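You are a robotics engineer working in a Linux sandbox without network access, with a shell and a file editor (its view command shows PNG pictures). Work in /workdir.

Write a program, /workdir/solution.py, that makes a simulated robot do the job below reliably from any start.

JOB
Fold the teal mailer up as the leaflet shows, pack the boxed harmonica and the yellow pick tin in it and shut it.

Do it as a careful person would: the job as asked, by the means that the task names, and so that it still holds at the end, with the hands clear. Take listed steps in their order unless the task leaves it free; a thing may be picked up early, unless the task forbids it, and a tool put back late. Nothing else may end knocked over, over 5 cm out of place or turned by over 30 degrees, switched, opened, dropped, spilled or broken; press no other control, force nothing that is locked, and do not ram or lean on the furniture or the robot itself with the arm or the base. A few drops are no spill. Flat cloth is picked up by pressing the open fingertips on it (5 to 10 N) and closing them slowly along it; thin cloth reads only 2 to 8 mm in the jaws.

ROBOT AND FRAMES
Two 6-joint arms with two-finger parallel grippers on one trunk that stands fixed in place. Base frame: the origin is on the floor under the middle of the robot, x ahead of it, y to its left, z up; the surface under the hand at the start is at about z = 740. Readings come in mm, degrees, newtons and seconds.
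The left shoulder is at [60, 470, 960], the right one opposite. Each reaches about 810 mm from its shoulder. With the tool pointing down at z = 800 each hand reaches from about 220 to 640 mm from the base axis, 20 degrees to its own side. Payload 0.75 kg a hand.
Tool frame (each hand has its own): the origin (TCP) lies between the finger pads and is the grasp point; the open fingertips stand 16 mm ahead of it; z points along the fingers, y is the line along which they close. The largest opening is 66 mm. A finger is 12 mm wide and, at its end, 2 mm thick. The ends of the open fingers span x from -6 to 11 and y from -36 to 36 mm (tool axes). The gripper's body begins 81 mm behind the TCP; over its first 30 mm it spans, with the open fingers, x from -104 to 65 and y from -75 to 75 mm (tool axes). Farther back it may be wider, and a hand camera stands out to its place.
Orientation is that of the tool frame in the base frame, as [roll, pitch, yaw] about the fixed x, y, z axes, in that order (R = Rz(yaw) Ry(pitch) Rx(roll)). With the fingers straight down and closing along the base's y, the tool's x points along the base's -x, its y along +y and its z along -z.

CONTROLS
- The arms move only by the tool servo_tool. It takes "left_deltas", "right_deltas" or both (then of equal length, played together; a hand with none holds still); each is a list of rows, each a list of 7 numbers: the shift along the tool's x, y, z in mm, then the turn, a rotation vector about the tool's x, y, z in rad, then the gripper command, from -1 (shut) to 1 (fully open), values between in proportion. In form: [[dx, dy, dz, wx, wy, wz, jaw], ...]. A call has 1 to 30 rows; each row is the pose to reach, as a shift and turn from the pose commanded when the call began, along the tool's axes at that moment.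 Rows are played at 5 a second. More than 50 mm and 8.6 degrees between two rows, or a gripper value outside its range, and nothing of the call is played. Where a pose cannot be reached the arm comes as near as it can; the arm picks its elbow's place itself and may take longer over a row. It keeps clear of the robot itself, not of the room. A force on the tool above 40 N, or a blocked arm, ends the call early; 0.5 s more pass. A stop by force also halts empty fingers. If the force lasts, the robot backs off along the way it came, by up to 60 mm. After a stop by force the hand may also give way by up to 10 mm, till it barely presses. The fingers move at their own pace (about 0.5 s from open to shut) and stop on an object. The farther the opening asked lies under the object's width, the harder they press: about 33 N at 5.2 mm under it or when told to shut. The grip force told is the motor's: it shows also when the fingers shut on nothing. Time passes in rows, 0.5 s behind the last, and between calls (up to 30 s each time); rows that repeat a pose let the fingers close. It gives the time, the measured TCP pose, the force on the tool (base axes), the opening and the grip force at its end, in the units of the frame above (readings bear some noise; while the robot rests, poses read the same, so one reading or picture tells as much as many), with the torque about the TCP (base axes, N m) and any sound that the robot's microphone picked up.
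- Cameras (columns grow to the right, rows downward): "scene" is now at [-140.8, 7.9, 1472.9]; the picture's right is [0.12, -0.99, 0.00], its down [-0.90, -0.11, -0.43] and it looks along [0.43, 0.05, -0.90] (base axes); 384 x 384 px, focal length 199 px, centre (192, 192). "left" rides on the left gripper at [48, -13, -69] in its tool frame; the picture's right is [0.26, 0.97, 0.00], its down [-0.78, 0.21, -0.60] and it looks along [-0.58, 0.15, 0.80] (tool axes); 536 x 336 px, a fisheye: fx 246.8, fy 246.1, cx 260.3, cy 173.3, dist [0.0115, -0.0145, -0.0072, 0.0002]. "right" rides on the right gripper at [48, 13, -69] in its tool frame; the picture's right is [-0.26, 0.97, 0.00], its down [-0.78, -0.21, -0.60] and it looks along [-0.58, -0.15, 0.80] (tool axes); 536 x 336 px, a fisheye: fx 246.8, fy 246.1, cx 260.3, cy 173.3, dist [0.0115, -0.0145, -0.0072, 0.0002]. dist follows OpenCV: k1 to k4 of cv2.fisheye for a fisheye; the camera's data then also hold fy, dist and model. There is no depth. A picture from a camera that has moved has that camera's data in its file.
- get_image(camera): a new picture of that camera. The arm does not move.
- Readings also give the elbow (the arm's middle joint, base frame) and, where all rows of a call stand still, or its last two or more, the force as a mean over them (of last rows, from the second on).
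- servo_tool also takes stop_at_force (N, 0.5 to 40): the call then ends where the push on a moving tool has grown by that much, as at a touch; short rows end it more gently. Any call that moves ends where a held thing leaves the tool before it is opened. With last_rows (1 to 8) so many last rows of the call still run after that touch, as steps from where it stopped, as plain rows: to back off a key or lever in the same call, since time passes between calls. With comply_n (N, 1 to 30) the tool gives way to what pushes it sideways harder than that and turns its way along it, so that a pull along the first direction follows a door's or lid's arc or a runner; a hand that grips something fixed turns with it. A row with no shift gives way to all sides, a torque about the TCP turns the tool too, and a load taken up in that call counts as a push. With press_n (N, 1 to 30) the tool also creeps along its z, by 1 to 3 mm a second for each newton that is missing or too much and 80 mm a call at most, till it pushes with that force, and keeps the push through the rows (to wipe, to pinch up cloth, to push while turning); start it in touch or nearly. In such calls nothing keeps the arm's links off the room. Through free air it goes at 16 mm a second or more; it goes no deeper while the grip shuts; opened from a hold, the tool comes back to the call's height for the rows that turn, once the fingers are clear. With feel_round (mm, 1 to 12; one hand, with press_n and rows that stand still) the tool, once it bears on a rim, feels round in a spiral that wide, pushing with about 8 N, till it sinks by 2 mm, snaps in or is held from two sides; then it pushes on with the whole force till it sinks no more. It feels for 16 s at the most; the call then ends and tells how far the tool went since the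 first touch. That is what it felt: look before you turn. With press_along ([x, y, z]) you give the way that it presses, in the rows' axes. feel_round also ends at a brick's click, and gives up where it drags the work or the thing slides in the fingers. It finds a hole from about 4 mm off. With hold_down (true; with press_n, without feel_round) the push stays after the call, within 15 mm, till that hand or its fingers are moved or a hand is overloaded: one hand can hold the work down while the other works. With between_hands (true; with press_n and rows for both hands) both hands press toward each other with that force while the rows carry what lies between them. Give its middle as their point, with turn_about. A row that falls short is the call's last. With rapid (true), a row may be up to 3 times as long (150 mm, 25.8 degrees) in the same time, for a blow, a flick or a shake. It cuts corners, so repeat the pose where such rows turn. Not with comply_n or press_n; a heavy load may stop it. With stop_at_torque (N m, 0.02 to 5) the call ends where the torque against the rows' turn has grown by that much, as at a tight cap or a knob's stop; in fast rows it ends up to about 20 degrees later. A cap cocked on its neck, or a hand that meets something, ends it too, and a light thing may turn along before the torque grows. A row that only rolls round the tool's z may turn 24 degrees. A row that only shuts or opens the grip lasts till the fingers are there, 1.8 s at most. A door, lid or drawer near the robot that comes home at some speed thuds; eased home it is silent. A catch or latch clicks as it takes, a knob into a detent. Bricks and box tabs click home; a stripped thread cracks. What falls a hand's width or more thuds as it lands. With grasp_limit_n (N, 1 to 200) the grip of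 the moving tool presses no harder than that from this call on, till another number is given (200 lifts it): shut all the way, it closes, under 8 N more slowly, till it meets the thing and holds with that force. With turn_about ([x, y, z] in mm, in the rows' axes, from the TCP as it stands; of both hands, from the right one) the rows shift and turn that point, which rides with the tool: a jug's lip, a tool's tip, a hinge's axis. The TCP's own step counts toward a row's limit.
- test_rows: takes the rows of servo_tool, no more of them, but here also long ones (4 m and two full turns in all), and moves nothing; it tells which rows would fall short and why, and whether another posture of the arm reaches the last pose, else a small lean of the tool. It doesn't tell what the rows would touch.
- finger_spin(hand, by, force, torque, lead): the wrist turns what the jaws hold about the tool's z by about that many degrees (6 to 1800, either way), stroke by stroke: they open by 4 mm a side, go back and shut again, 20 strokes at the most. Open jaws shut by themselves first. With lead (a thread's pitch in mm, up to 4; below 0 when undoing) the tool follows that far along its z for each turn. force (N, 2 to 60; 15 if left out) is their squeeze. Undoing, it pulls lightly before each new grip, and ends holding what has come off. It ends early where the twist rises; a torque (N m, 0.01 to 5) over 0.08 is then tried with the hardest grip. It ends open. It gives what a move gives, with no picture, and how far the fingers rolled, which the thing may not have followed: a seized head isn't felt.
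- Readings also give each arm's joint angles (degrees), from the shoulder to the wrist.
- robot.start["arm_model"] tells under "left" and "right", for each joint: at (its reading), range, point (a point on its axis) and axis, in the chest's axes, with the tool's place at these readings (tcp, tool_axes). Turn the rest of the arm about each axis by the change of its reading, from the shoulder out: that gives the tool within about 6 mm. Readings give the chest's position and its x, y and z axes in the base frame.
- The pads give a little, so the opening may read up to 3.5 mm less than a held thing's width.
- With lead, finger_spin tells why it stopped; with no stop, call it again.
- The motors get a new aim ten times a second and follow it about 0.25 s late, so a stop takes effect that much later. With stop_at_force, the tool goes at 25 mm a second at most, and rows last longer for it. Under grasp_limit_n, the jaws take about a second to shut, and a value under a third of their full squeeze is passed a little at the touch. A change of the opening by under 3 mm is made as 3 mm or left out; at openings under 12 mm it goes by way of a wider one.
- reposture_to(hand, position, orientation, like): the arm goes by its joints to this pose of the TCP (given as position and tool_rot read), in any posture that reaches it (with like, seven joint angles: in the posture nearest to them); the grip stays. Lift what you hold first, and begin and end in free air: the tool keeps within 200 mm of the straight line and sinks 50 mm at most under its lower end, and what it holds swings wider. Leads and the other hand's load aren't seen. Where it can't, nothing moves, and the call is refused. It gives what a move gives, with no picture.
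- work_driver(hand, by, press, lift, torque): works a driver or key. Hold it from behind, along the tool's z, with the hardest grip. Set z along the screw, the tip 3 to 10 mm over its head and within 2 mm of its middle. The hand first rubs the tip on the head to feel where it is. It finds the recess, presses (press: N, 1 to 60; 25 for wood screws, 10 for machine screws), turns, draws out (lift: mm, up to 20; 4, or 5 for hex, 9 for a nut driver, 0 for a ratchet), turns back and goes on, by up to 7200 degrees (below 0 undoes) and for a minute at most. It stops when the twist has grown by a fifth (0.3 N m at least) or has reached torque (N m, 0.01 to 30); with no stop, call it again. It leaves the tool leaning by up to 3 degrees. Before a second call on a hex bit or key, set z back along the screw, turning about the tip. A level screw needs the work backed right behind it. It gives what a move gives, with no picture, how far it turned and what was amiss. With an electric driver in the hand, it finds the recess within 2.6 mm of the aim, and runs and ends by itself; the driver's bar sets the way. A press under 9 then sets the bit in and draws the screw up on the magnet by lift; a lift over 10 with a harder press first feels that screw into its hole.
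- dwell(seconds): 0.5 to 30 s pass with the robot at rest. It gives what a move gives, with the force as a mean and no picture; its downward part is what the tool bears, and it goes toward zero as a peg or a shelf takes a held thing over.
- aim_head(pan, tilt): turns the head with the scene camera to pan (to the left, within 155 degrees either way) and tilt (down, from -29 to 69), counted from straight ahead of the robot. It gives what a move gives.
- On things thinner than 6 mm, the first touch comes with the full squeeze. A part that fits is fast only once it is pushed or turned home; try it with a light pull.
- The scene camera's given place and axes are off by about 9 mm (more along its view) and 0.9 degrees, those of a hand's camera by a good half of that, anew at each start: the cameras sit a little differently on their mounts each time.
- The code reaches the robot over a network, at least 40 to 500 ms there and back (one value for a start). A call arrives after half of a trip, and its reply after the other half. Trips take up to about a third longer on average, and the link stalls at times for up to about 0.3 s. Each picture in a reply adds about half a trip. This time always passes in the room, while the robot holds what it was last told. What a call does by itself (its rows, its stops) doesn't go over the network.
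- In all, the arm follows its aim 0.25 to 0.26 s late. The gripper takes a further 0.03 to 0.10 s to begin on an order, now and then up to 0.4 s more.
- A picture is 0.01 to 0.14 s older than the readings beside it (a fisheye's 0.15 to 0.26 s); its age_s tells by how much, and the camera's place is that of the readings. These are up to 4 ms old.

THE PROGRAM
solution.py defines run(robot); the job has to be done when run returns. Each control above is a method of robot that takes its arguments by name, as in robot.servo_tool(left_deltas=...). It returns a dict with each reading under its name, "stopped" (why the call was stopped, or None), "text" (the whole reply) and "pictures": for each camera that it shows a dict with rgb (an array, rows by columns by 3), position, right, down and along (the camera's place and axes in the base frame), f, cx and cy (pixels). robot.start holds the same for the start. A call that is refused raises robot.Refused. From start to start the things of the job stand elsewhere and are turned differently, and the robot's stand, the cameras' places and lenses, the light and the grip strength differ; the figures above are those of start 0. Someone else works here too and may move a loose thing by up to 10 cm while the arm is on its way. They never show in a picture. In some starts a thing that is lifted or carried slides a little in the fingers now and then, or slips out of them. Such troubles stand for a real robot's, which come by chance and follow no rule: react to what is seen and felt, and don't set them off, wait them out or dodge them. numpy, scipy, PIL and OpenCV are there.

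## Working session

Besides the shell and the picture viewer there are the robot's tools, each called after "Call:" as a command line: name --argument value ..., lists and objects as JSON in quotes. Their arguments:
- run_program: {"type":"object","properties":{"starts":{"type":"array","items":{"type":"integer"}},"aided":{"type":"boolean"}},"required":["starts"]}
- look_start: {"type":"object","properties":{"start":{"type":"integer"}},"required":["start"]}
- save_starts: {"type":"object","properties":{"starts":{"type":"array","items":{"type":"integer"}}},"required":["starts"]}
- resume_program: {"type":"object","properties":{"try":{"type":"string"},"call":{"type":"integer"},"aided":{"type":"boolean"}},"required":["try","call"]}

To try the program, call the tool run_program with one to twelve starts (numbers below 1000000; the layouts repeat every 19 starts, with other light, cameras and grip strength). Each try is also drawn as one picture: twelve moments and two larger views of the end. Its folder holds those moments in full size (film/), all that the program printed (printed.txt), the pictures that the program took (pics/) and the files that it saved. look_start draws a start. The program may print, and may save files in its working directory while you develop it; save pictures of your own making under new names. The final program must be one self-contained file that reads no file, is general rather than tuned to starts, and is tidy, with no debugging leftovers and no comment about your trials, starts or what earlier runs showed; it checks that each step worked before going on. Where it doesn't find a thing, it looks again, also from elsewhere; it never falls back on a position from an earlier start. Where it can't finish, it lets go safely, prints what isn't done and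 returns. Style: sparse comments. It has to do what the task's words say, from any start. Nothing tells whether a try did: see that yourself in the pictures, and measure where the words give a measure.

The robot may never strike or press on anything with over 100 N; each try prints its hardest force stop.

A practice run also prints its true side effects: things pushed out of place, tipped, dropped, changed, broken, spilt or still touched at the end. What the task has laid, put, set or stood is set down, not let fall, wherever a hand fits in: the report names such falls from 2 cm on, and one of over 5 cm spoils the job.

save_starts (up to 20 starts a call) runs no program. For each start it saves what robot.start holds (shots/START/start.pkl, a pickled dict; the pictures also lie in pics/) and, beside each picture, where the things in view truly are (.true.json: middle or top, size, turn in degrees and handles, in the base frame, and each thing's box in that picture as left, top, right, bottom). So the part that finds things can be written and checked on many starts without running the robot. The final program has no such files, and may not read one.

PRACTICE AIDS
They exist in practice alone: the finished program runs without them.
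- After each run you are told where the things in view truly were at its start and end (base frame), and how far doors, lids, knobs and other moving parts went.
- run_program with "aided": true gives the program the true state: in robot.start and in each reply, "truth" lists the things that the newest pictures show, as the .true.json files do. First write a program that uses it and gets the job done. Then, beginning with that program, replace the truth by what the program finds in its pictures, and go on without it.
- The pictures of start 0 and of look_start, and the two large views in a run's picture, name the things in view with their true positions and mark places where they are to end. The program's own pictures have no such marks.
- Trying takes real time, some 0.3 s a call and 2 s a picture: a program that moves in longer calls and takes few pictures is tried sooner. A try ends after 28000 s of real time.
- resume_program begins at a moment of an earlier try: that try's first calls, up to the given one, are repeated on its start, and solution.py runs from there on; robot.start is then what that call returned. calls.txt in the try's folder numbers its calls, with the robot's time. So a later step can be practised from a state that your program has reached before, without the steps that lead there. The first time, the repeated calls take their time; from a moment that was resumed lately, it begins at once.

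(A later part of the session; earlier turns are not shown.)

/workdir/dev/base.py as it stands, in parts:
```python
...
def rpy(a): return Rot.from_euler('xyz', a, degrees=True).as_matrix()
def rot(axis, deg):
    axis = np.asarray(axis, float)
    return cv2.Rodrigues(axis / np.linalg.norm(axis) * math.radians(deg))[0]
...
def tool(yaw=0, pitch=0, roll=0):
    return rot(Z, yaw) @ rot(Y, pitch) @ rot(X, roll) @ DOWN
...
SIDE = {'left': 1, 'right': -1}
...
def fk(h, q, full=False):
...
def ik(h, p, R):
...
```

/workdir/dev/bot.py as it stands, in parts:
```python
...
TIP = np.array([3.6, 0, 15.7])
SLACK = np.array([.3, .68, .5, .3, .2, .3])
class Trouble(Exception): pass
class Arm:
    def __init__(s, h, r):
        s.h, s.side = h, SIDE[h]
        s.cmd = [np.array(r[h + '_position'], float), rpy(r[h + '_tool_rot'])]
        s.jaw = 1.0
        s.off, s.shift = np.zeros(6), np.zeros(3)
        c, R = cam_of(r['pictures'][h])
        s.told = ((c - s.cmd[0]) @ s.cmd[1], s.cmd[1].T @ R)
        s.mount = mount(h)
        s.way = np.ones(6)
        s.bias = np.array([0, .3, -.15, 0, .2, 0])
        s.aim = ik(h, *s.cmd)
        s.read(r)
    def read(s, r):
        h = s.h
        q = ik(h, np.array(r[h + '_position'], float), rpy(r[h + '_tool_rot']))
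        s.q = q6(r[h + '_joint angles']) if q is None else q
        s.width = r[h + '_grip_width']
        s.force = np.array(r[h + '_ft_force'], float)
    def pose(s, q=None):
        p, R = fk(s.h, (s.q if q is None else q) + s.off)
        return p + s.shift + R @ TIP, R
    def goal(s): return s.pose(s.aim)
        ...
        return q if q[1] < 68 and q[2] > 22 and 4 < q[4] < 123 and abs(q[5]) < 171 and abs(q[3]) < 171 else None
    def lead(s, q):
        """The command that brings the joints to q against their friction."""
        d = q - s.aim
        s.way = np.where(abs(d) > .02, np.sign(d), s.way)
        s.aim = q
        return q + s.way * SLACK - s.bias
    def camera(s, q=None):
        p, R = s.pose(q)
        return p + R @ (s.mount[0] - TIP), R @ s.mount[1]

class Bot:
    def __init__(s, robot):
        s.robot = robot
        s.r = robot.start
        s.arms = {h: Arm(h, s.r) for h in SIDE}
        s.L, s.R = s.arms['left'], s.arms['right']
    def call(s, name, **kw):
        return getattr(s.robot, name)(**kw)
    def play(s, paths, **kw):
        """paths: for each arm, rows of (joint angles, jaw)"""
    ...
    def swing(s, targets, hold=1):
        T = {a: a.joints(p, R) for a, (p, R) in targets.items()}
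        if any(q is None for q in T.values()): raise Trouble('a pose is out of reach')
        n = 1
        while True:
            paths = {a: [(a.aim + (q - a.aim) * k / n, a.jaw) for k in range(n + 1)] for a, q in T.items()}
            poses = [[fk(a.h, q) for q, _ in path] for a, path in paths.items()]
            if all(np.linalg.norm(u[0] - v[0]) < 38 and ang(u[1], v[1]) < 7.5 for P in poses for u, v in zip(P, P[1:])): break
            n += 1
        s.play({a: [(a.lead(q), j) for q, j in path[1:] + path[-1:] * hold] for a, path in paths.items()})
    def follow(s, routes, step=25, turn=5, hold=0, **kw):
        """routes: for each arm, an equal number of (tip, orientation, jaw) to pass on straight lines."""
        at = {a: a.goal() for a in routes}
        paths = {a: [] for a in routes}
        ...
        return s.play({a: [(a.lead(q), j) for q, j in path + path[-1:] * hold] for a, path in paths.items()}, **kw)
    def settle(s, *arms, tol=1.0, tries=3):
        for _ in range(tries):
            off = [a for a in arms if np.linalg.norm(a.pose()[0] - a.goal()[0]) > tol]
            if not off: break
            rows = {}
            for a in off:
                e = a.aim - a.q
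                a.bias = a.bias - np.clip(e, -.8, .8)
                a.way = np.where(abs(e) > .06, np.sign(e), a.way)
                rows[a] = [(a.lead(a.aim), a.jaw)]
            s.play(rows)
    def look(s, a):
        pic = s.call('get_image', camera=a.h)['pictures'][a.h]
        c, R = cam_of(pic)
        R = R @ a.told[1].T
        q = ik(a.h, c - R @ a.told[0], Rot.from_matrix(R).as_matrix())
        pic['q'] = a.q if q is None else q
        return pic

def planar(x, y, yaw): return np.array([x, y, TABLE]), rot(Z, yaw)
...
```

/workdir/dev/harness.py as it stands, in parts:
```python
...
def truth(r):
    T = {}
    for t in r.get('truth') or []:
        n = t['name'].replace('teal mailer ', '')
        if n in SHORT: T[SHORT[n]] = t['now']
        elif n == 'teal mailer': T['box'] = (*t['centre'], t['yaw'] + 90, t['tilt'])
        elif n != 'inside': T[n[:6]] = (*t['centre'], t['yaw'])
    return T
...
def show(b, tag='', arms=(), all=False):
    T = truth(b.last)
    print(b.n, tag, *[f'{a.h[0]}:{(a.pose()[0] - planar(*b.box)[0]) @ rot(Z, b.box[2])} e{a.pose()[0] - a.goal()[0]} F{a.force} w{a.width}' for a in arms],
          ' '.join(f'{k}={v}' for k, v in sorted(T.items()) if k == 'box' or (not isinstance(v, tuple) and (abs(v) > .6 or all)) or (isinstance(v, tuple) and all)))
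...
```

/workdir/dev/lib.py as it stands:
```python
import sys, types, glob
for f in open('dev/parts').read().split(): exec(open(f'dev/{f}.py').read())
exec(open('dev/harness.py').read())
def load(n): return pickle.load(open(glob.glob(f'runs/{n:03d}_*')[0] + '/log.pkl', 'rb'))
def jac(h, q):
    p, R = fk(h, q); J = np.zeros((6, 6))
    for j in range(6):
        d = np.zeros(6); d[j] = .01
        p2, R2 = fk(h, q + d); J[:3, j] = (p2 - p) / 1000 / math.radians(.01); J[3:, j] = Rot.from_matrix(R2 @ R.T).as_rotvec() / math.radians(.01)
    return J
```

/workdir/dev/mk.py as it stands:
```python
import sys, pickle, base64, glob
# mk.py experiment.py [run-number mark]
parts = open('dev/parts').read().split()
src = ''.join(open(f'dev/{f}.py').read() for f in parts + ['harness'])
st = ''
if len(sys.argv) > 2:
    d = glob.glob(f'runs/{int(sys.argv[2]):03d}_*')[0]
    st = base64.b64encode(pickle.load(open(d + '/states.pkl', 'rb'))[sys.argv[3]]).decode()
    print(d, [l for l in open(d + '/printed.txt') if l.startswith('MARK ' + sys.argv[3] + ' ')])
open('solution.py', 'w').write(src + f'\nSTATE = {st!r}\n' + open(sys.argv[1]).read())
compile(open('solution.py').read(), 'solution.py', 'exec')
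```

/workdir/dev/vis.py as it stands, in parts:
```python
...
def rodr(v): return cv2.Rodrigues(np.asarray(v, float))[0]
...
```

View /workdir/v/m.png

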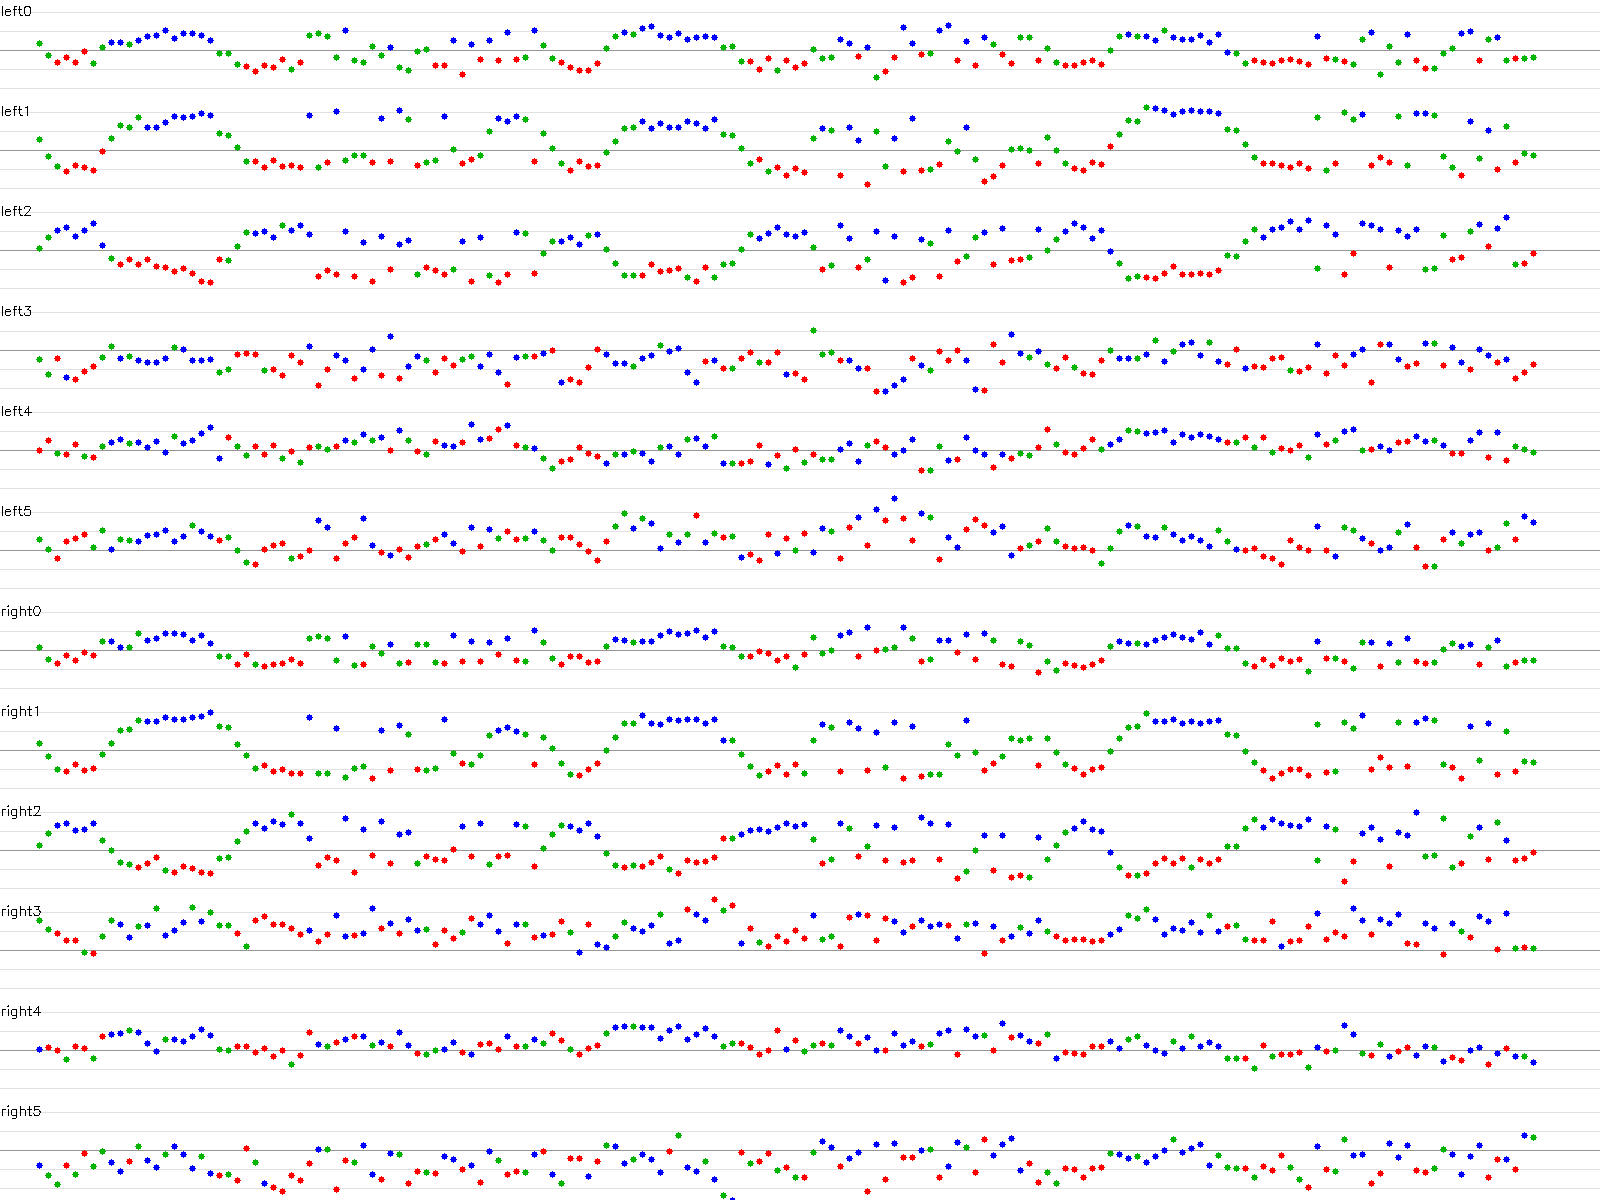

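```bash
cd /workdir; cat > dev/t.py <<'E'
exec(open('dev/lib.py').read())
L=[l for l in load(8) if l['name']=='servo_tool']
for i,h in enumerate(SIDE):
    q=np.array([ik(h,np.array(l['r'][h+'_position']),rpy(l['r'][h+'_tool_rot'])) for l in L]); qc=np.array([ik(h,*l['arms'][h].cmd) for l in L])
    def pred(x):
        return np.clip(q[:-1],qc[1:]+x[:6]-x[6:],qc[1:]+x[:6]+x[6:])
    r=least_squares(lambda x:(pred(x)-q[1:]).ravel(),np.r_[np.zeros(6),np.ones(6)*.3],loss='soft_l1',f_scale=.2)
    P=pred(r.x); E=P-q[1:]
    print(h,'bias',r.x[:6],'slack',r.x[6:],'res',E.std(0))
    tip=lambda q:(lambda p,R:p+R@TIP)(*fk(h,q))
    T=np.array([tip(a)-tip(b) for a,b in zip(P,q[1:])]); print(' tip res',T.std(0), 'autocorr',[(T[k:]*T[:-k]).mean(0)/T.var(0) for k in (1,2,4)])
    print(' jointcorr\n',np.corrcoef(E.T)); print(' joint autocorr',[(E[k:]*E[:-k]).mean(0)/E.var(0) for k in (1,2,4)])
    same=[k for k in range(1,len(q)) if abs(qc[k]-qc[k-1]).max()<1e-6]
    print(' hold', np.array([tip(q[k])-tip(q[k-1]) for k in same]).round(1).tolist())
print(np.diff([l['r']['time_s'] for l in L])[:12])
E
python3 dev/t.py
```

```text
left bias [ 0.    0.19 -0.05 -0.31  0.09  0.26] slack [0.36 0.64 0.53 0.18 0.17 0.22] res [0.11 0.14 0.16 0.26 0.22 0.26]
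 tip res [0.95 0.68 0.95] autocorr [array([0.56, 0.26, 0.54]), array([0.5 , 0.23, 0.46]), array([0.35, 0.18, 0.32])]
 jointcorr
 [[ 1.   -0.2   0.15 -0.14 -0.32  0.28]
 [-0.2   1.   -0.27  0.32  0.4  -0.36]
 [ 0.15 -0.27  1.    0.27 -0.29 -0.2 ]
 [-0.14  0.32  0.27  1.   -0.07 -0.74]
 [-0.32  0.4  -0.29 -0.07  1.   -0.14]
 [ 0.28 -0.36 -0.2  -0.74 -0.14  1.  ]]
 joint autocorr [array([0.13, 0.48, 0.32, 0.21, 0.27, 0.29]), array([0.15, 0.4 , 0.3 , 0.  , 0.31, 0.14]), array([-0.  ,  0.37,  0.22, -0.11,  0.22,  0.01])]
 hold [[-0.1, 0.5, -0.3], [-1.9, 0.2, 0.1], [-0.6, 0.2, -1.4], [-0.9, 0.7, -1.5], [0.1, -0.5, 0.7], [-0.0, 0.3, -0.1], [-0.1, 0.0, 0.1], [-0.4, 0.1, -0.0], [0.2, -0.4, 0.3], [-0.2, 0.3, -0.2], [0.0, 0.3, 0.0], [-0.6, -0.6, 0.1], [-0.2, -1.3, -0.3], [-0.2, 0.1, 0.2], [-1.5, 0.3, -0.9]]
right bias [-0.    0.09  0.11  0.52  0.14 -0.35] slack [0.31 0.65 0.5  0.22 0.17 0.27] res [0.11 0.1  0.15 0.23 0.2  0.27]
 tip res [0.85 0.65 0.66] autocorr [array([0.54, 0.42, 0.31]), array([0.49, 0.3 , 0.14]), array([ 0.45,  0.13, -0.02])]
 jointcorr
 [[ 1.   -0.17  0.03 -0.25  0.06  0.35]
 [-0.17  1.   -0.47  0.    0.18 -0.06]
 [ 0.03 -0.47  1.    0.18 -0.43 -0.24]
 [-0.25  0.    0.18  1.    0.01 -0.67]
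 [ 0.06  0.18 -0.43  0.01  1.    0.03]
 [ 0.35 -0.06 -0.24 -0.67  0.03  1.  ]]
 joint autocorr [array([0.26, 0.18, 0.28, 0.03, 0.29, 0.07]), array([0.22, 0.16, 0.14, 0.07, 0.26, 0.08]), array([ 0.14, -0.  ,  0.1 ,  0.07,  0.26, -0.09])]
 hold [[0.4, -0.6, -0.0], [-0.1, -0.0, 0.0], [-0.6, -0.7, -0.8], [-0.8, -0.7, -0.8], [0.4, 0.3, 0.8], [-0.0, -0.5, -0.2], [0.1, 0.1, 0.2], [-0.6, -0.0, 0.1], [0.1, 0.7, 0.2], [0.9, -0.8, -0.7], [-0.0, -0.3, -0.1], [0.0, -0.1, 0.1], [-0.1, 0.5, 0.1], [0.1, -0.1, 0.3], [-0.3, -0.2, -0.5]]
[1.  1.  1.  1.  1.1 1.1 1.  1.  1.2 1.1 2.  1. ]
```

```bash
cd /workdir && python3 - <<'E'
s=open('dev/bot.py').read()
s=s.replace("SLACK = np.array([.3, .68, .5, .3, .2, .3])","SLACK = np.array([.31, .62, .48, .15, .14, .2])\nSAG = np.array([0, .15, 0, 0, .1, 0])")
s=s.replace("""        s.bias = np.array([0, .3, -.15, 0, .2, 0])
        s.aim = ik(h, *s.cmd)
""","""        s.trim = np.zeros(6)
        s.aim = s.wish = ik(h, *s.cmd)
""")
a=s.index('    def lead(s, q):'); b=s.index('    def camera(s')
s=s[:a]+'''    def lead(s, q):
        """The command that brings the joints to q against their friction."""
        s.aim = q
        p, R = fk(s.h, q)
        R2 = rodr(s.trim[3:]) @ R
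        w = ik(s.h, p + s.trim[:3] + (R - R2) @ TIP, R2)
        w = q if w is None else w
        d = w - s.wish
        s.way = np.where(abs(d) > .03, np.sign(d), s.way)
        s.wish = np.where(abs(d) > .03, w, s.wish)
        return w + s.way * SLACK - SAG
    def learn(s, gain):
        (p, R), (g, G) = s.pose(), s.goal()
        s.trim = s.trim + gain * np.r_[np.clip(g - p, -8, 8), .5 * Rot.from_matrix(G @ R.T).as_rotvec()]
'''+s[b:]
a=s.index('    def settle(s'); b=s.index('    def look(s')
s=s[:a]+'''    def settle(s, *arms, tol=1.2, tries=3):
        for k in range(tries + 1):
            off = [a for a in arms if np.linalg.norm(a.pose()[0] - a.goal()[0]) > tol]
            for a in arms: a.learn(.7)
            if not off or k == tries: break
            s.play({a: [(a.lead(a.aim), a.jaw)] for a in off})
'''+s[b:]
s=s.replace("""for a, path in paths.items()})
    def follow""","""for a, path in paths.items()})
        if hold:
            for a in T: a.learn(.5)
    def follow""")
open('dev/bot.py','w').write(s)
E
cat > dev/e7.py <<'E'
def W(b, p, R=None):
    pb, Rb = planar(*b.box)
    return (pb + Rb @ np.array(p, float), Rb @ R)
def retruth(b):
    t = truth(b.last).get('box')
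    if t: b.box = np.array([t[0] + 1.2, t[1] + 4.4, t[3]])
def main(b):
    L, R = b.L, b.R
    for a in (L, R): a.way = np.ones(6); a.trim = np.zeros(6); a.wish = a.aim
    Rr = rot(X, 35) @ tool(90)
    b.swing({R: W(b, [100, -20, 50], Rr)}, hold=2); show(b, 'R', [R])
    b.follow({R: [(*W(b, [100, -20, 10], Rr), 1)]}, hold=1); show(b, 'R', [R])
    b.settle(R); show(b, 'R', [R])
    b.follow({R: [(*W(b, [100, -20, 0], Rr), 1)]}, step=4, hold=1); show(b, 'R', [R])
    Rl = rot(X, -50) @ tool(0)
    f = Rl @ [0, 34, 0]
    for name, x, hy, ln in (('be', 80, 84.8, 49.2), ('w', 178, 77, 52)):
        P = lambda y, z, j=1: (*W(b, np.array([x, y, z]) - f, Rl), j)
        A = lambda r, t, d=0: P(hy + r * math.cos(math.radians(t)) + d * math.sin(math.radians(t)), 1.5 + r * math.sin(math.radians(t)) - d * math.cos(math.radians(t)))
        b.swing({L: P(hy + ln + 12, 40)[:2]}, hold=2); show(b, 'L', [L])
        b.follow({L: [P(hy + ln + 8, 6)]}, hold=1); b.settle(L); show(b, 'L', [L])
        b.follow({L: [P(hy + ln + 5, 1.5)]}, step=3); show(b, 'down', [L])
        b.follow({L: [P(hy + ln - 2, 1.5)]}, step=2); show(b, 'in', [L])
        for t in (10, 20, 30):
            b.follow({L: [A(ln - 2, t - 5), A(ln - 2, t)]}, step=3); show(b, f'lift {t}', [L])
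        b.look(L)
        b.follow({L: [A(ln + 8, 30)]}, step=3); show(b, f'off', [L])
        b.call('dwell', seconds=3); show(b, 'wait')
        b.follow({L: [P(hy + ln + 10, 3)]}, step=10)
        if truth(b.last).get('L' + name, 0) < 5: continue
        b.follow({L: [P(hy + ln - 14, 2.5)]}, step=5); show(b, 'under', [L])
        r = ln - 14
        for top in (60, 90, 120, 150):
            b.follow({L: [A(r, t, 2) for t in range(10, top + 1, 10)]}, step=7); show(b, f'fold {top}', [L])
            b.follow({L: [A(r, t, 2) for t in range(top, 9, -10)]}, step=7); show(b, f'back')
            b.call('dwell', seconds=4); show(b, 'wait')
        b.call('dwell', seconds=30); show(b, 'wait')
        b.look(L)
        b.follow({L: [P(hy + ln + 20, 30)]})
E
python3 dev/mk.py dev/e7.py 6 cal
```

```text
runs/006_start4 ['MARK cal 31\n']
```

Call:
resume_program --try "006_start4" --call 31 --aided true

```text
start 4: the program ran to its end; ended at 111 s after 29 calls; force stops 0; side effects: fan box back is still touched; fan box lid is still touched; picture: runs/009_start4/film.png
truly, at the start (base frame, mm): teal mailer middle [334.0, 8.0, 741.0], turned -81.0 degrees; boxed harmonica middle [427.0, 414.0, 750.0], turned -150.0 degrees; teal mailer inside top [338.0, 9.0, 743.0], turned -81.0 degrees; yellow pick tin middle [335.0, -280.0, 748.0], turned -90.0 degrees; teal mailer right front ear middle [269.0, -111.0, 741.0], turned to -0.0 degrees (shut 90.0, open 0.0); teal mailer left inner wall middle [306.0, 192.0, 741.0], turned to 0.0 degrees (shut 90.0, open 0.0); teal mailer left wall top middle [311.0, 160.0, 741.0], turned to 0.0 degrees (shut 90.0, open 0.0); teal mailer front wall middle [252.0, -4.0, 741.0], turned to 0.0 degrees (shut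 90.0, open 0.0); teal mailer right outer wall middle [352.0, -109.0, 741.0], turned to -0.0 degrees (shut 90.0, open 0.0); teal mailer left back ear middle [399.0, 128.0, 741.0], turned to 0.0 degrees (shut 90.0, open 0.0); teal mailer left outer wall middle [316.0, 126.0, 741.0], turned to -0.0 degrees (shut 90.0, open 0.0); teal mailer right wall top middle [358.0, -143.0, 741.0], turned to 0.0 degrees (shut 90.0, open 0.0); teal mailer right inner wall middle [363.0, -176.0, 741.0], turned to 0.0 degrees (shut 90.0, open 0.0); teal mailer left lid wing middle [484.0, 132.0, 741.0], turned to 0.0 degrees (shut 90.0, open 0.0); teal mailer right back ear middle [432.0, -86.0, 741.0], turned to 0.0 degrees (shut 90.0, open 0.0); teal mailer left front ear middle [236.0, 103.0, 741.0], turned to -0.0 degrees (shut 90.0, open 0.0)
truly, at the end (base frame, mm): teal mailer middle [337.0, 11.0, 742.0], turned -82.0 degrees; boxed harmonica middle [427.0, 414.0, 750.0], turned -150.0 degrees; teal mailer inside top [341.0, 12.0, 743.0], turned -82.0 degrees; yellow pick tin middle [335.0, -280.0, 748.0], turned -90.0 degrees; teal mailer back wall middle [421.0, 23.0, 741.0], turned to -0.0 degrees (shut 90.0, open 0.0); teal mailer left lid wing middle [489.0, 132.0, 741.0], turned to 0.0 degrees (shut 90.0, open 0.0); teal mailer lid middle [502.0, 34.0, 741.0], turned to 0.0 degrees (shut 90.0, open 0.0); teal mailer right back ear middle [434.0, -85.0, 742.0], turned to 0.0 degrees (shut 90.0, open 0.0); teal mailer left back ear middle [404.0, 130.0, 742.0], turned to 0.0 degrees (shut 90.0, open 0.0); teal mailer right lid wing middle [516.0, -65.0, 742.0], turned to 0.0 degrees (shut 90.0, open 0.0); teal mailer right outer wall middle [353.0, -107.0, 742.0], turned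 to 0.0 degrees (shut 90.0, open 0.0); teal mailer tuck flap middle [580.0, 44.0, 742.0], turned to -0.0 degrees (shut 90.0, open 0.0); teal mailer right wall top middle [358.0, -140.0, 742.0], turned to -0.0 degrees (shut 90.0, open 0.0); teal mailer left outer wall middle [321.0, 129.0, 742.0], turned to 0.0 degrees (shut 90.0, open 0.0); teal mailer left wall top middle [316.0, 163.0, 742.0], turned to -0.0 degrees (shut 90.0, open 0.0); teal mailer front wall middle [254.0, 0.0, 742.0], turned to -0.0 degrees (shut 90.0, open 0.0)
truly, parts that move: teal mailer right front ear turns from 90 (shut) to 0 (open) degrees: -0 at the start, -0 to -0 on the way, -0 at the end; teal mailer left inner wall turns from 90 (shut) to 0 (open) degrees: 0 at the start, 0 to 0 on the way, -0 at the end; teal mailer left wall top turns from 90 (shut) to 0 (open) degrees: 0 at the start, 0 to 0 on the way, -0 at the end; teal mailer front wall turns from 90 (shut) to 0 (open) degrees: 0 at the start, 0 to 0 on the way, -0 at the end; teal mailer right outer wall turns from 90 (shut) to 0 (open) degrees: -0 at the start, -0 to -0 on the way, 0 at the end; teal mailer left back ear turns from 90 (shut) to 0 (open) degrees: 0 at the start, 0 to 0 on the way, 0 at the end; teal mailer left outer wall turns from 90 (shut) to 0 (open) degrees: -0 at the start, -0 to -0 on the way, 0 at the end; teal mailer right wall top turns from 90 (shut) to 0 (open) degrees: 0 at the start, 0 to 0 on the way, -0 at the end
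32 R r:[100.36 -18.37  48.63] e[ 0.1   1.66 -1.37] F[-9.5 -7.8  3.7] w66.1 box=(334.0, 8.0, 741.0, 9.0, 0)
33 R r:[100.12 -18.95  10.21] e[-0.05  1.06  0.21] F[-9.5 -8.2  4.2] w66.1 box=(334.0, 8.0, 741.0, 9.0, 0)
33 R r:[100.12 -18.95  10.21] e[-0.05  1.06  0.21] F[-9.5 -8.2  4.2] w66.1 box=(334.0, 8.0, 741.0, 9.0, 0)
34 R r:[101.24 -18.84   6.78] e[1.04 1.34 6.78] F[-10.7  -9.7   8.6] w66.1 box=(335.0, 9.0, 742.0, 9.0, 0)
35 L l:[ 80.46 124.44  64.75] e[ 0.41  0.36 -1.3 ] F[ 1.7 -1.8  3.7] w66.1 box=(335.0, 9.0, 742.0, 9.0, 0)
37 L l:[ 80.28 119.83  32.28] e[ 0.33 -0.27  0.24] F[ 6.2 -2.6 -7.5] w66.1 box=(335.0, 9.0, 742.0, 9.0, 0)
38 down l:[ 79.86 118.07  28.28] e[-0.29  0.9   0.74] F[-5.6  4.5  5.6] w66.1 box=(335.0, 10.0, 742.0, 9.0, 0)
39 in l:[ 83.6  113.74  28.3 ] e[2.99 4.11 0.75] F[-7.3  8.3  6.6] w66.1 box=(335.0, 10.0, 742.0, 9.0, 0)
40 lift 10 l:[ 79.33 109.76  35.07] e[-0.72  0.22 -0.67] F[ 6.6 -2.3 -7.8] w66.1 box=(335.0, 10.0, 742.0, 9.0, 0)
41 lift 20 l:[ 80.23 106.9   44.57] e[ 0.28 -0.35  0.89] F[-0.8  2.  -7.3] w66.1 box=(336.0, 10.0, 742.0, 9.0, 0)
42 lift 30 l:[ 79.99 104.84  51.17] e[-0.17  1.01  0.03] F[-0.3  2.3 -6.2] w66.1 box=(336.0, 10.0, 742.0, 9.0, 0)
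44 off l:[ 78.56 112.22  56.29] e[-1.38 -0.49  0.15] F[ 7.1 -5.4 -7.2] w66.1 box=(336.0, 10.0, 742.0, 9.0, 0)
45 wait box=(336.0, 10.0, 742.0, 9.0, 0)
47 L l:[176.43 121.2   65.73] e[-1.88  1.78 -0.31] F[-10.3   2.8   4.3] w66.1 box=(336.0, 10.0, 742.0, 9.0, 0)
51 L l:[177.33 115.1   31.78] e[-0.65 -0.15 -0.26] F[-2.4  1.8 -6.7] w66.1 box=(336.0, 10.0, 742.0, 9.0, 0)
52 down l:[179.72 110.3   29.25] e[ 1.99 -1.56  1.7 ] F[-8.1  4.2  4.9] w66.1 box=(336.0, 10.0, 742.0, 9.0, 0)
53 in l:[182.71 108.46  28.57] e[4.13 4.01 1.02] F[-9.9  6.5  4. ] w66.1 box=(336.0, 11.0, 742.0, 8.0, 0)
54 lift 10 l:[177.74 104.38  34.7 ] e[-0.25 -0.04 -1.53] F[ 7.6 -2.1 -7.8] w66.1 box=(337.0, 11.0, 742.0, 8.0, 0)
55 lift 20 l:[178.56 101.59  43.74] e[ 0.64 -0.44 -0.91] F[-1.8  1.5 -6. ] w66.1 box=(337.0, 11.0, 742.0, 8.0, 0)
56 lift 30 l:[177.92  97.87  51.05] e[ 0.01 -0.58 -1.49] F[-1.3  1.1 -5.8] w66.1 box=(337.0, 11.0, 742.0, 8.0, 0)
58 off l:[177.69 104.75  57.21] e[ 0.06 -2.37 -0.33] F[10.4 -5.  -5.9] w66.1 box=(337.0, 11.0, 742.0, 8.0, 0)
59 wait box=(337.0, 11.0, 742.0, 8.0, 0)
```

```bash
cd /workdir; d=$(ls -d runs/* | tail -1); echo $d; cat $d/printed.txt | cut -c1-170; ls $d/pics/*.png | xargs -n1 basename | xargs
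```

```text
runs/009_start4
32 R r:[100.36 -18.37  48.63] e[ 0.1   1.66 -1.37] F[-9.5 -7.8  3.7] w66.1 box=(334.0, 8.0, 741.0, 9.0, 0)
33 R r:[100.12 -18.95  10.21] e[-0.05  1.06  0.21] F[-9.5 -8.2  4.2] w66.1 box=(334.0, 8.0, 741.0, 9.0, 0)
33 R r:[100.12 -18.95  10.21] e[-0.05  1.06  0.21] F[-9.5 -8.2  4.2] w66.1 box=(334.0, 8.0, 741.0, 9.0, 0)
34 R r:[101.24 -18.84   6.78] e[1.04 1.34 6.78] F[-10.7  -9.7   8.6] w66.1 box=(335.0, 9.0, 742.0, 9.0, 0)
35 L l:[ 80.46 124.44  64.75] e[ 0.41  0.36 -1.3 ] F[ 1.7 -1.8  3.7] w66.1 box=(335.0, 9.0, 742.0, 9.0, 0)
37 L l:[ 80.28 119.83  32.28] e[ 0.33 -0.27  0.24] F[ 6.2 -2.6 -7.5] w66.1 box=(335.0, 9.0, 742.0, 9.0, 0)
38 down l:[ 79.86 118.07  28.28] e[-0.29  0.9   0.74] F[-5.6  4.5  5.6] w66.1 box=(335.0, 10.0, 742.0, 9.0, 0)
39 in l:[ 83.6  113.74  28.3 ] e[2.99 4.11 0.75] F[-7.3  8.3  6.6] w66.1 box=(335.0, 10.0, 742.0, 9.0, 0)
40 lift 10 l:[ 79.33 109.76  35.07] e[-0.72  0.22 -0.67] F[ 6.6 -2.3 -7.8] w66.1 box=(335.0, 10.0, 742.0, 9.0, 0)
41 lift 20 l:[ 80.23 106.9   44.57] e[ 0.28 -0.35  0.89] F[-0.8  2.  -7.3] w66.1 box=(336.0, 10.0, 742.0, 9.0, 0)
42 lift 30 l:[ 79.99 104.84  51.17] e[-0.17  1.01  0.03] F[-0.3  2.3 -6.2] w66.1 box=(336.0, 10.0, 742.0, 9.0, 0)
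44 off l:[ 78.56 112.22  56.29] e[-1.38 -0.49  0.15] F[ 7.1 -5.4 -7.2] w66.1 box=(336.0, 10.0, 742.0, 9.0, 0)
45 wait box=(336.0, 10.0, 742.0, 9.0, 0)
47 L l:[176.43 121.2   65.73] e[-1.88  1.78 -0.31] F[-10.3   2.8   4.3] w66.1 box=(336.0, 10.0, 742.0, 9.0, 0)
51 L l:[177.33 115.1   31.78] e[-0.65 -0.15 -0.26] F[-2.4  1.8 -6.7] w66.1 box=(336.0, 10.0, 742.0, 9.0, 0)
52 down l:[179.72 110.3   29.25] e[ 1.99 -1.56  1.7 ] F[-8.1  4.2  4.9] w66.1 box=(336.0, 10.0, 742.0, 9.0, 0)
53 in l:[182.71 108.46  28.57] e[4.13 4.01 1.02] F[-9.9  6.5  4. ] w66.1 box=(336.0, 11.0, 742.0, 8.0, 0)
54 lift 10 l:[177.74 104.38  34.7 ] e[-0.25 -0.04 -1.53] F[ 7.6 -2.1 -7.8] w66.1 box=(337.0, 11.0, 742.0, 8.0, 0)
55 lift 20 l:[178.56 101.59  43.74] e[ 0.64 -0.44 -0.91] F[-1.8  1.5 -6. ] w66.1 box=(337.0, 11.0, 742.0, 8.0, 0)
56 lift 30 l:[177.92  97.87  51.05] e[ 0.01 -0.58 -1.49] F[-1.3  1.1 -5.8] w66.1 box=(337.0, 11.0, 742.0, 8.0, 0)
58 off l:[177.69 104.75  57.21] e[ 0.06 -2.37 -0.33] F[10.4 -5.  -5.9] w66.1 box=(337.0, 11.0, 742.0, 8.0, 0)
59 wait box=(337.0, 11.0, 742.0, 8.0, 0)
057_left.png 075_left.png
```

```bash
cd /workdir && ls && ls dev runs && cat dev/base.py dev/cam.py dev/vis.py
```

```text
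dev
geo0.py
pics
runs
shots
solution.py
start0
v
dev:
base.py
bot.py
cal.py
cal2.py
cam.py
e1.py
e2.py
e3.py
e4.py
e5.py
e6.py
e7.py
fing.py
fing2.py
fr.py
harness.py
lib.py
mk.py
mont.py
parts
rect.py
rect2.py
t.py
vis.py

runs:
002_start3
003_start4
004_start4
005_start3
006_start4
007_start4
008_start4
009_start4
import math, pickle
import numpy as np
import cv2
from scipy.spatial.transform import Rotation as Rot

def rpy(a): return Rot.from_euler('xyz', a, degrees=True).as_matrix()
def rot(axis, deg):
    axis = np.asarray(axis, float)
    return cv2.Rodrigues(axis / np.linalg.norm(axis) * math.radians(deg))[0]
X, Y, Z = np.eye(3)
DOWN = np.diag([-1.0, 1.0, -1.0])
def tool(yaw=0, pitch=0, roll=0):
    return rot(Z, yaw) @ rot(Y, pitch) @ rot(X, roll) @ DOWN
def ang(Ra, Rb): return math.degrees(Rot.from_matrix(Ra.T @ Rb).magnitude())
SIDE = {'left': 1, 'right': -1}
TOOL0 = np.array([[0, 0, 1.0], [0, 1, 0], [-1, 0, 0]])
def fk(h, q, full=False):
    s = SIDE[h]
    R1 = rot(Z, -s * q[0]) @ rot(Y, q[1])
    sh = np.array([60, 470 * s, 960.0])
    el = sh + R1 @ [59.55, 0, 300]
    R3 = R1 @ rot(Y, q[2] - 90)
    wr = el + 300 * R3[:, 0]
    R = R3 @ rot(X, -s * q[3]) @ rot(Y, q[4]) @ rot(X, -s * q[5]) @ TOOL0
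    p = wr + 199.7 * R[:, 2]
    return (p, R, sh, el, wr) if full else (p, R)
def ik(h, p, R):
    s = SIDE[h]
    w = np.asarray(p, float) - 199.7 * R[:, 2] - [60, 470 * s, 960.0]
    yaw = math.degrees(math.atan2(w[1], w[0]))
    r, d, L = math.hypot(w[0], w[1]), np.linalg.norm(w), math.hypot(59.55, 300)
    c = (d * d - L * L - 300 ** 2) / (2 * L * 300)
    if c > 1: return None
    e = math.acos(c)
    a = math.degrees(math.atan2(r, w[2]) - math.atan2(300 * math.sin(e), L + 300 * math.cos(e)))
    off = math.degrees(math.atan2(59.55, 300))
    q1, q2 = a - off, math.degrees(e) + off
    M = (rot(Z, yaw) @ rot(Y, q1 + q2 - 90)).T @ R @ TOOL0.T
    q4 = math.degrees(math.acos(np.clip(M[0, 0], -1, 1)))
    q3 = math.degrees(math.atan2(M[1, 0], -M[2, 0]))
    q5 = math.degrees(math.atan2(M[0, 1], M[0, 2]))
    return np.array([-s * yaw, q1, q2, -s * q3, q4, -s * q5])
def reach(h, p, R):
    q = ik(h, p, R)
    return q is not None and q[1] < 69 and q[2] > 20 and q[4] < 124 and abs(q[5]) < 172 and abs(q[3]) < 172
def q6(q): return np.array([q[0], q[1], q[3], q[4], q[5], q[6]], float)


def cam_of(pic):
    return np.array(pic['position'], float), np.array([pic['right'], pic['down'], pic['along']], float).T
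def project(pic, P):
    """P in the camera's axes -> pixels"""
    P = np.asarray(P, float)
    if 'dist' not in pic:
        return np.stack([pic['cx'] + pic['f'] * P[..., 0] / P[..., 2], pic['cy'] + pic['f'] * P[..., 1] / P[..., 2]], -1)
    r = np.hypot(P[..., 0], P[..., 1]) + 1e-9
    t = np.arctan2(r, P[..., 2]); k = pic['dist']; t2 = np.minimum(t * t, 2.2)
    d = t * (1 + t2 * (k[0] + t2 * (k[1] + t2 * (k[2] + t2 * k[3])))) / r
    return np.stack([pic['cx'] + pic['f'] * d * P[..., 0], pic['cy'] + pic['fy'] * d * P[..., 1]], -1)
def rays(pic, uv):
    uv = np.asarray(uv, float)
    a = (uv[..., 0] - pic['cx']) / pic['f']; b = (uv[..., 1] - pic['cy']) / pic.get('fy', pic['f'])
    if 'dist' not in pic:
        v = np.stack([a, b, np.ones_like(a)], -1)
        return v / np.linalg.norm(v, axis=-1, keepdims=True)
    d = np.hypot(a, b) + 1e-9; t = d.copy(); k = pic['dist']
    for _ in range(8):
        t2 = np.minimum(t * t, 2.2)
        t = d / (1 + t2 * (k[0] + t2 * (k[1] + t2 * (k[2] + t2 * k[3]))))
    return np.stack([np.sin(t) * a / d, np.sin(t) * b / d, np.cos(t)], -1)

from scipy.optimize import least_squares
from scipy.ndimage import map_coordinates

def sample(img, uv):
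    return map_coordinates(img, [uv[..., 1], uv[..., 0]], order=1, mode='nearest')
def rodr(v): return cv2.Rodrigues(np.asarray(v, float))[0]
def normals(pic, c, R, P, T, O):
    uv = project(pic, (P - c) @ R)
    t = project(pic, (P + .1 * T - c) @ R) - uv
    o = project(pic, (P + .1 * O - c) @ R) - uv
    n = np.stack([t[:, 1], -t[:, 0]], 1)
    n /= np.linalg.norm(n, axis=1)[:, None] + 1e-12
    return uv, n * np.where((n * o).sum(1) < 0, -1, 1)[:, None]

def mount(h):
    s = SIDE[h]
    r = np.array([0.256 * s, 0.9667, 0]); a = np.array([-0.5768, 0.1528 * s, 0.8025])
    r /= np.linalg.norm(r); a -= r * (a @ r); a /= np.linalg.norm(a)
    return np.array([48, -13 * s, -69.]), np.array([r, np.cross(a, r), a]).T
def finger_edges(w):
    P, T, O = [], [], []
    for s in (1, -1):
        y = w / 2
        for k in np.linspace(2, 50, 17): P.append([-1.23 - .365 * k, s * (y + .102 * k), 15.7 - k]); T.append([-.365, s * .102, -1]); O.append(-X)
        for k in np.linspace(2, 30, 15): P.append([8.5 + .204 * k, s * (y + 2.25 + .426 * k), 15.7 - k]); T.append([.204, s * .426, -1]); O.append(X)
        for k in np.linspace(.7, 6.6, 8): P.append([k, s * y, 15.7]); T.append(X); O.append(Z)
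    return np.array(P), np.array(T), np.array(O)
def fit_mount(h, pics, w=66):
    c0, R0 = mount(h); pic = pics[0]
    P, T, O = finger_edges(w)
    V = np.mean([p['rgb'].max(2).astype(np.float32) for p in pics], 0)
    L = np.log(cv2.GaussianBlur(V, (0, 0), 1) + 20); V = cv2.GaussianBlur(V, (0, 0), .7)
    n = normals(pic, c0, R0, P, T, O)[1][::2]
    a = np.arange(-14, 14.1, 1.)
    g = np.stack(np.meshgrid(a, a, a), -1).reshape(-1, 1, 3)
    uv = project(pic, (P[::2] - c0 - g) @ R0)
    sc = np.clip(sample(L, uv + 2.5 * n) - sample(L, uv - 2.5 * n), -.3, .5).mean(1)
    x = np.r_[g[sc.argmax(), 0], 0, 0, 0]
    pose = lambda x: (c0 + x[:3], rodr(x[3:] / 400) @ R0)
    for rng in (6, 3, 2):
        uv, n = normals(pic, *pose(x), P, T, O)
        s = np.arange(-rng - 1, rng + 1.01, .2)
        v = sample(V, uv[:, None] + n[:, None] * s[None, :, None])
        g = v[:, 10:] - v[:, :-10]; k = g.argmax(1); ok = (g.max(1) > 12) & (k > 0) & (k < g.shape[1] - 1)
        t = uv + n * s[5:-5][k][:, None]
        def res(x):
            c, R = pose(x)
            return np.r_[((project(pic, (P - c) @ R) - t) * n).sum(1) * ok, x * [.05, .05, .05, .2, .2, .2]]
        x = least_squares(res, x, loss='cauchy', f_scale=.5).x
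    return pose(x), np.mean(ok & (abs(res(x)[:len(P)]) < 1))

OUTLINE = [[(-114.7, 12), (-114.7, 84)], [(-113, 87), (-111.5, 110), (-98, 134), (-61, 134)], [(-55, 137), (-55, 148)],
           [(-51.5, 152), (-48, 216), (-38, 216)], [(-18, 216), (18, 216)], [(38, 216), (48, 216), (51.5, 152)], [(55, 148), (55, 137)],
           [(61, 134), (98, 134), (111.5, 110), (112.5, 94)], [(124, 96), (131, 106), (140, 114.5), (150, 121.7), (162, 129), (194, 129), (211.5, 80)],
           [(222, 72.3), (253, 72.3), (261, 70.8), (267.4, 66.5), (271.8, 60), (273.3, 52), (273.3, 0)]]
def outline(ds=4):
    P, T = [], []
    for line in OUTLINE:
        for a, b in zip(np.array(line), np.array(line)[1:]):
            L = np.linalg.norm(b - a); n = max(1, int(L / ds))
            for k in range(n):
                p = a + (b - a) * (k + .5) / n; t = (b - a) / L
                P += [[p[0], p[1], 3], [p[0], -p[1], 3]]; T += [[t[0], t[1], 0], [-t[0], t[1], 0]]
    return np.array(P), np.array(T), np.cross(Z, T)
def tealness(rgb):
    f = cv2.GaussianBlur(rgb.astype(np.float32), (0, 0), 0.7)
    return ((f[..., 1] + f[..., 2]) / 2 - f[..., 0]) / (f.sum(2) + 40)
def fit_flat(pic, c, R, sched=(45, 30, 20, 12, 8, 5, 4, 3), keep=None):
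    P, T, O = outline()
    if keep is not None:
        k = keep(P); P, T, O = P[k], T[k], O[k]
    G = tealness(pic['rgb'])
    for w in sched:
        Q = P.copy(); Q[((c - P) * O).sum(1) > 0, 2] = 1.5
        uv, n = normals(pic, c, R, Q, T, O)
        s = np.arange(-w - 3, w + 3.01, .25)
        S = uv[:, None] + n[:, None] * s[None, :, None]
        v = sample(G, S) * ((S >= 0) & (S <= [535, 335])).all(-1)
        g = (v[:, 8:-16] - v[:, 16:-8]) * ((v[:, :-24] > 0.05) & (v[:, 24:] < -0.05))
        ok = g.max(1) > 0.04
        t = uv + n * s[12:-12][g.argmax(1)][:, None]
        if ok.sum() < 20: return c, R, 0, None
        def res(x): return ((project(pic, (Q[ok] - c - x[:3]) @ (rodr(x[3:] / 300) @ R)) - t[ok]) * n[ok]).sum(1)
        x = least_squares(lambda x: np.r_[res(x), x * 0.1], np.zeros(6), loss='soft_l1', f_scale=max(w / 8, .5)).x
        e = res(x); c = c + x[:3]; R = rodr(x[3:] / 300) @ R
    good = abs(e) < 1.2
    return c, R, good.sum(), (Q[ok][good], t[ok][good], n[ok][good], np.median(abs(e)))
```

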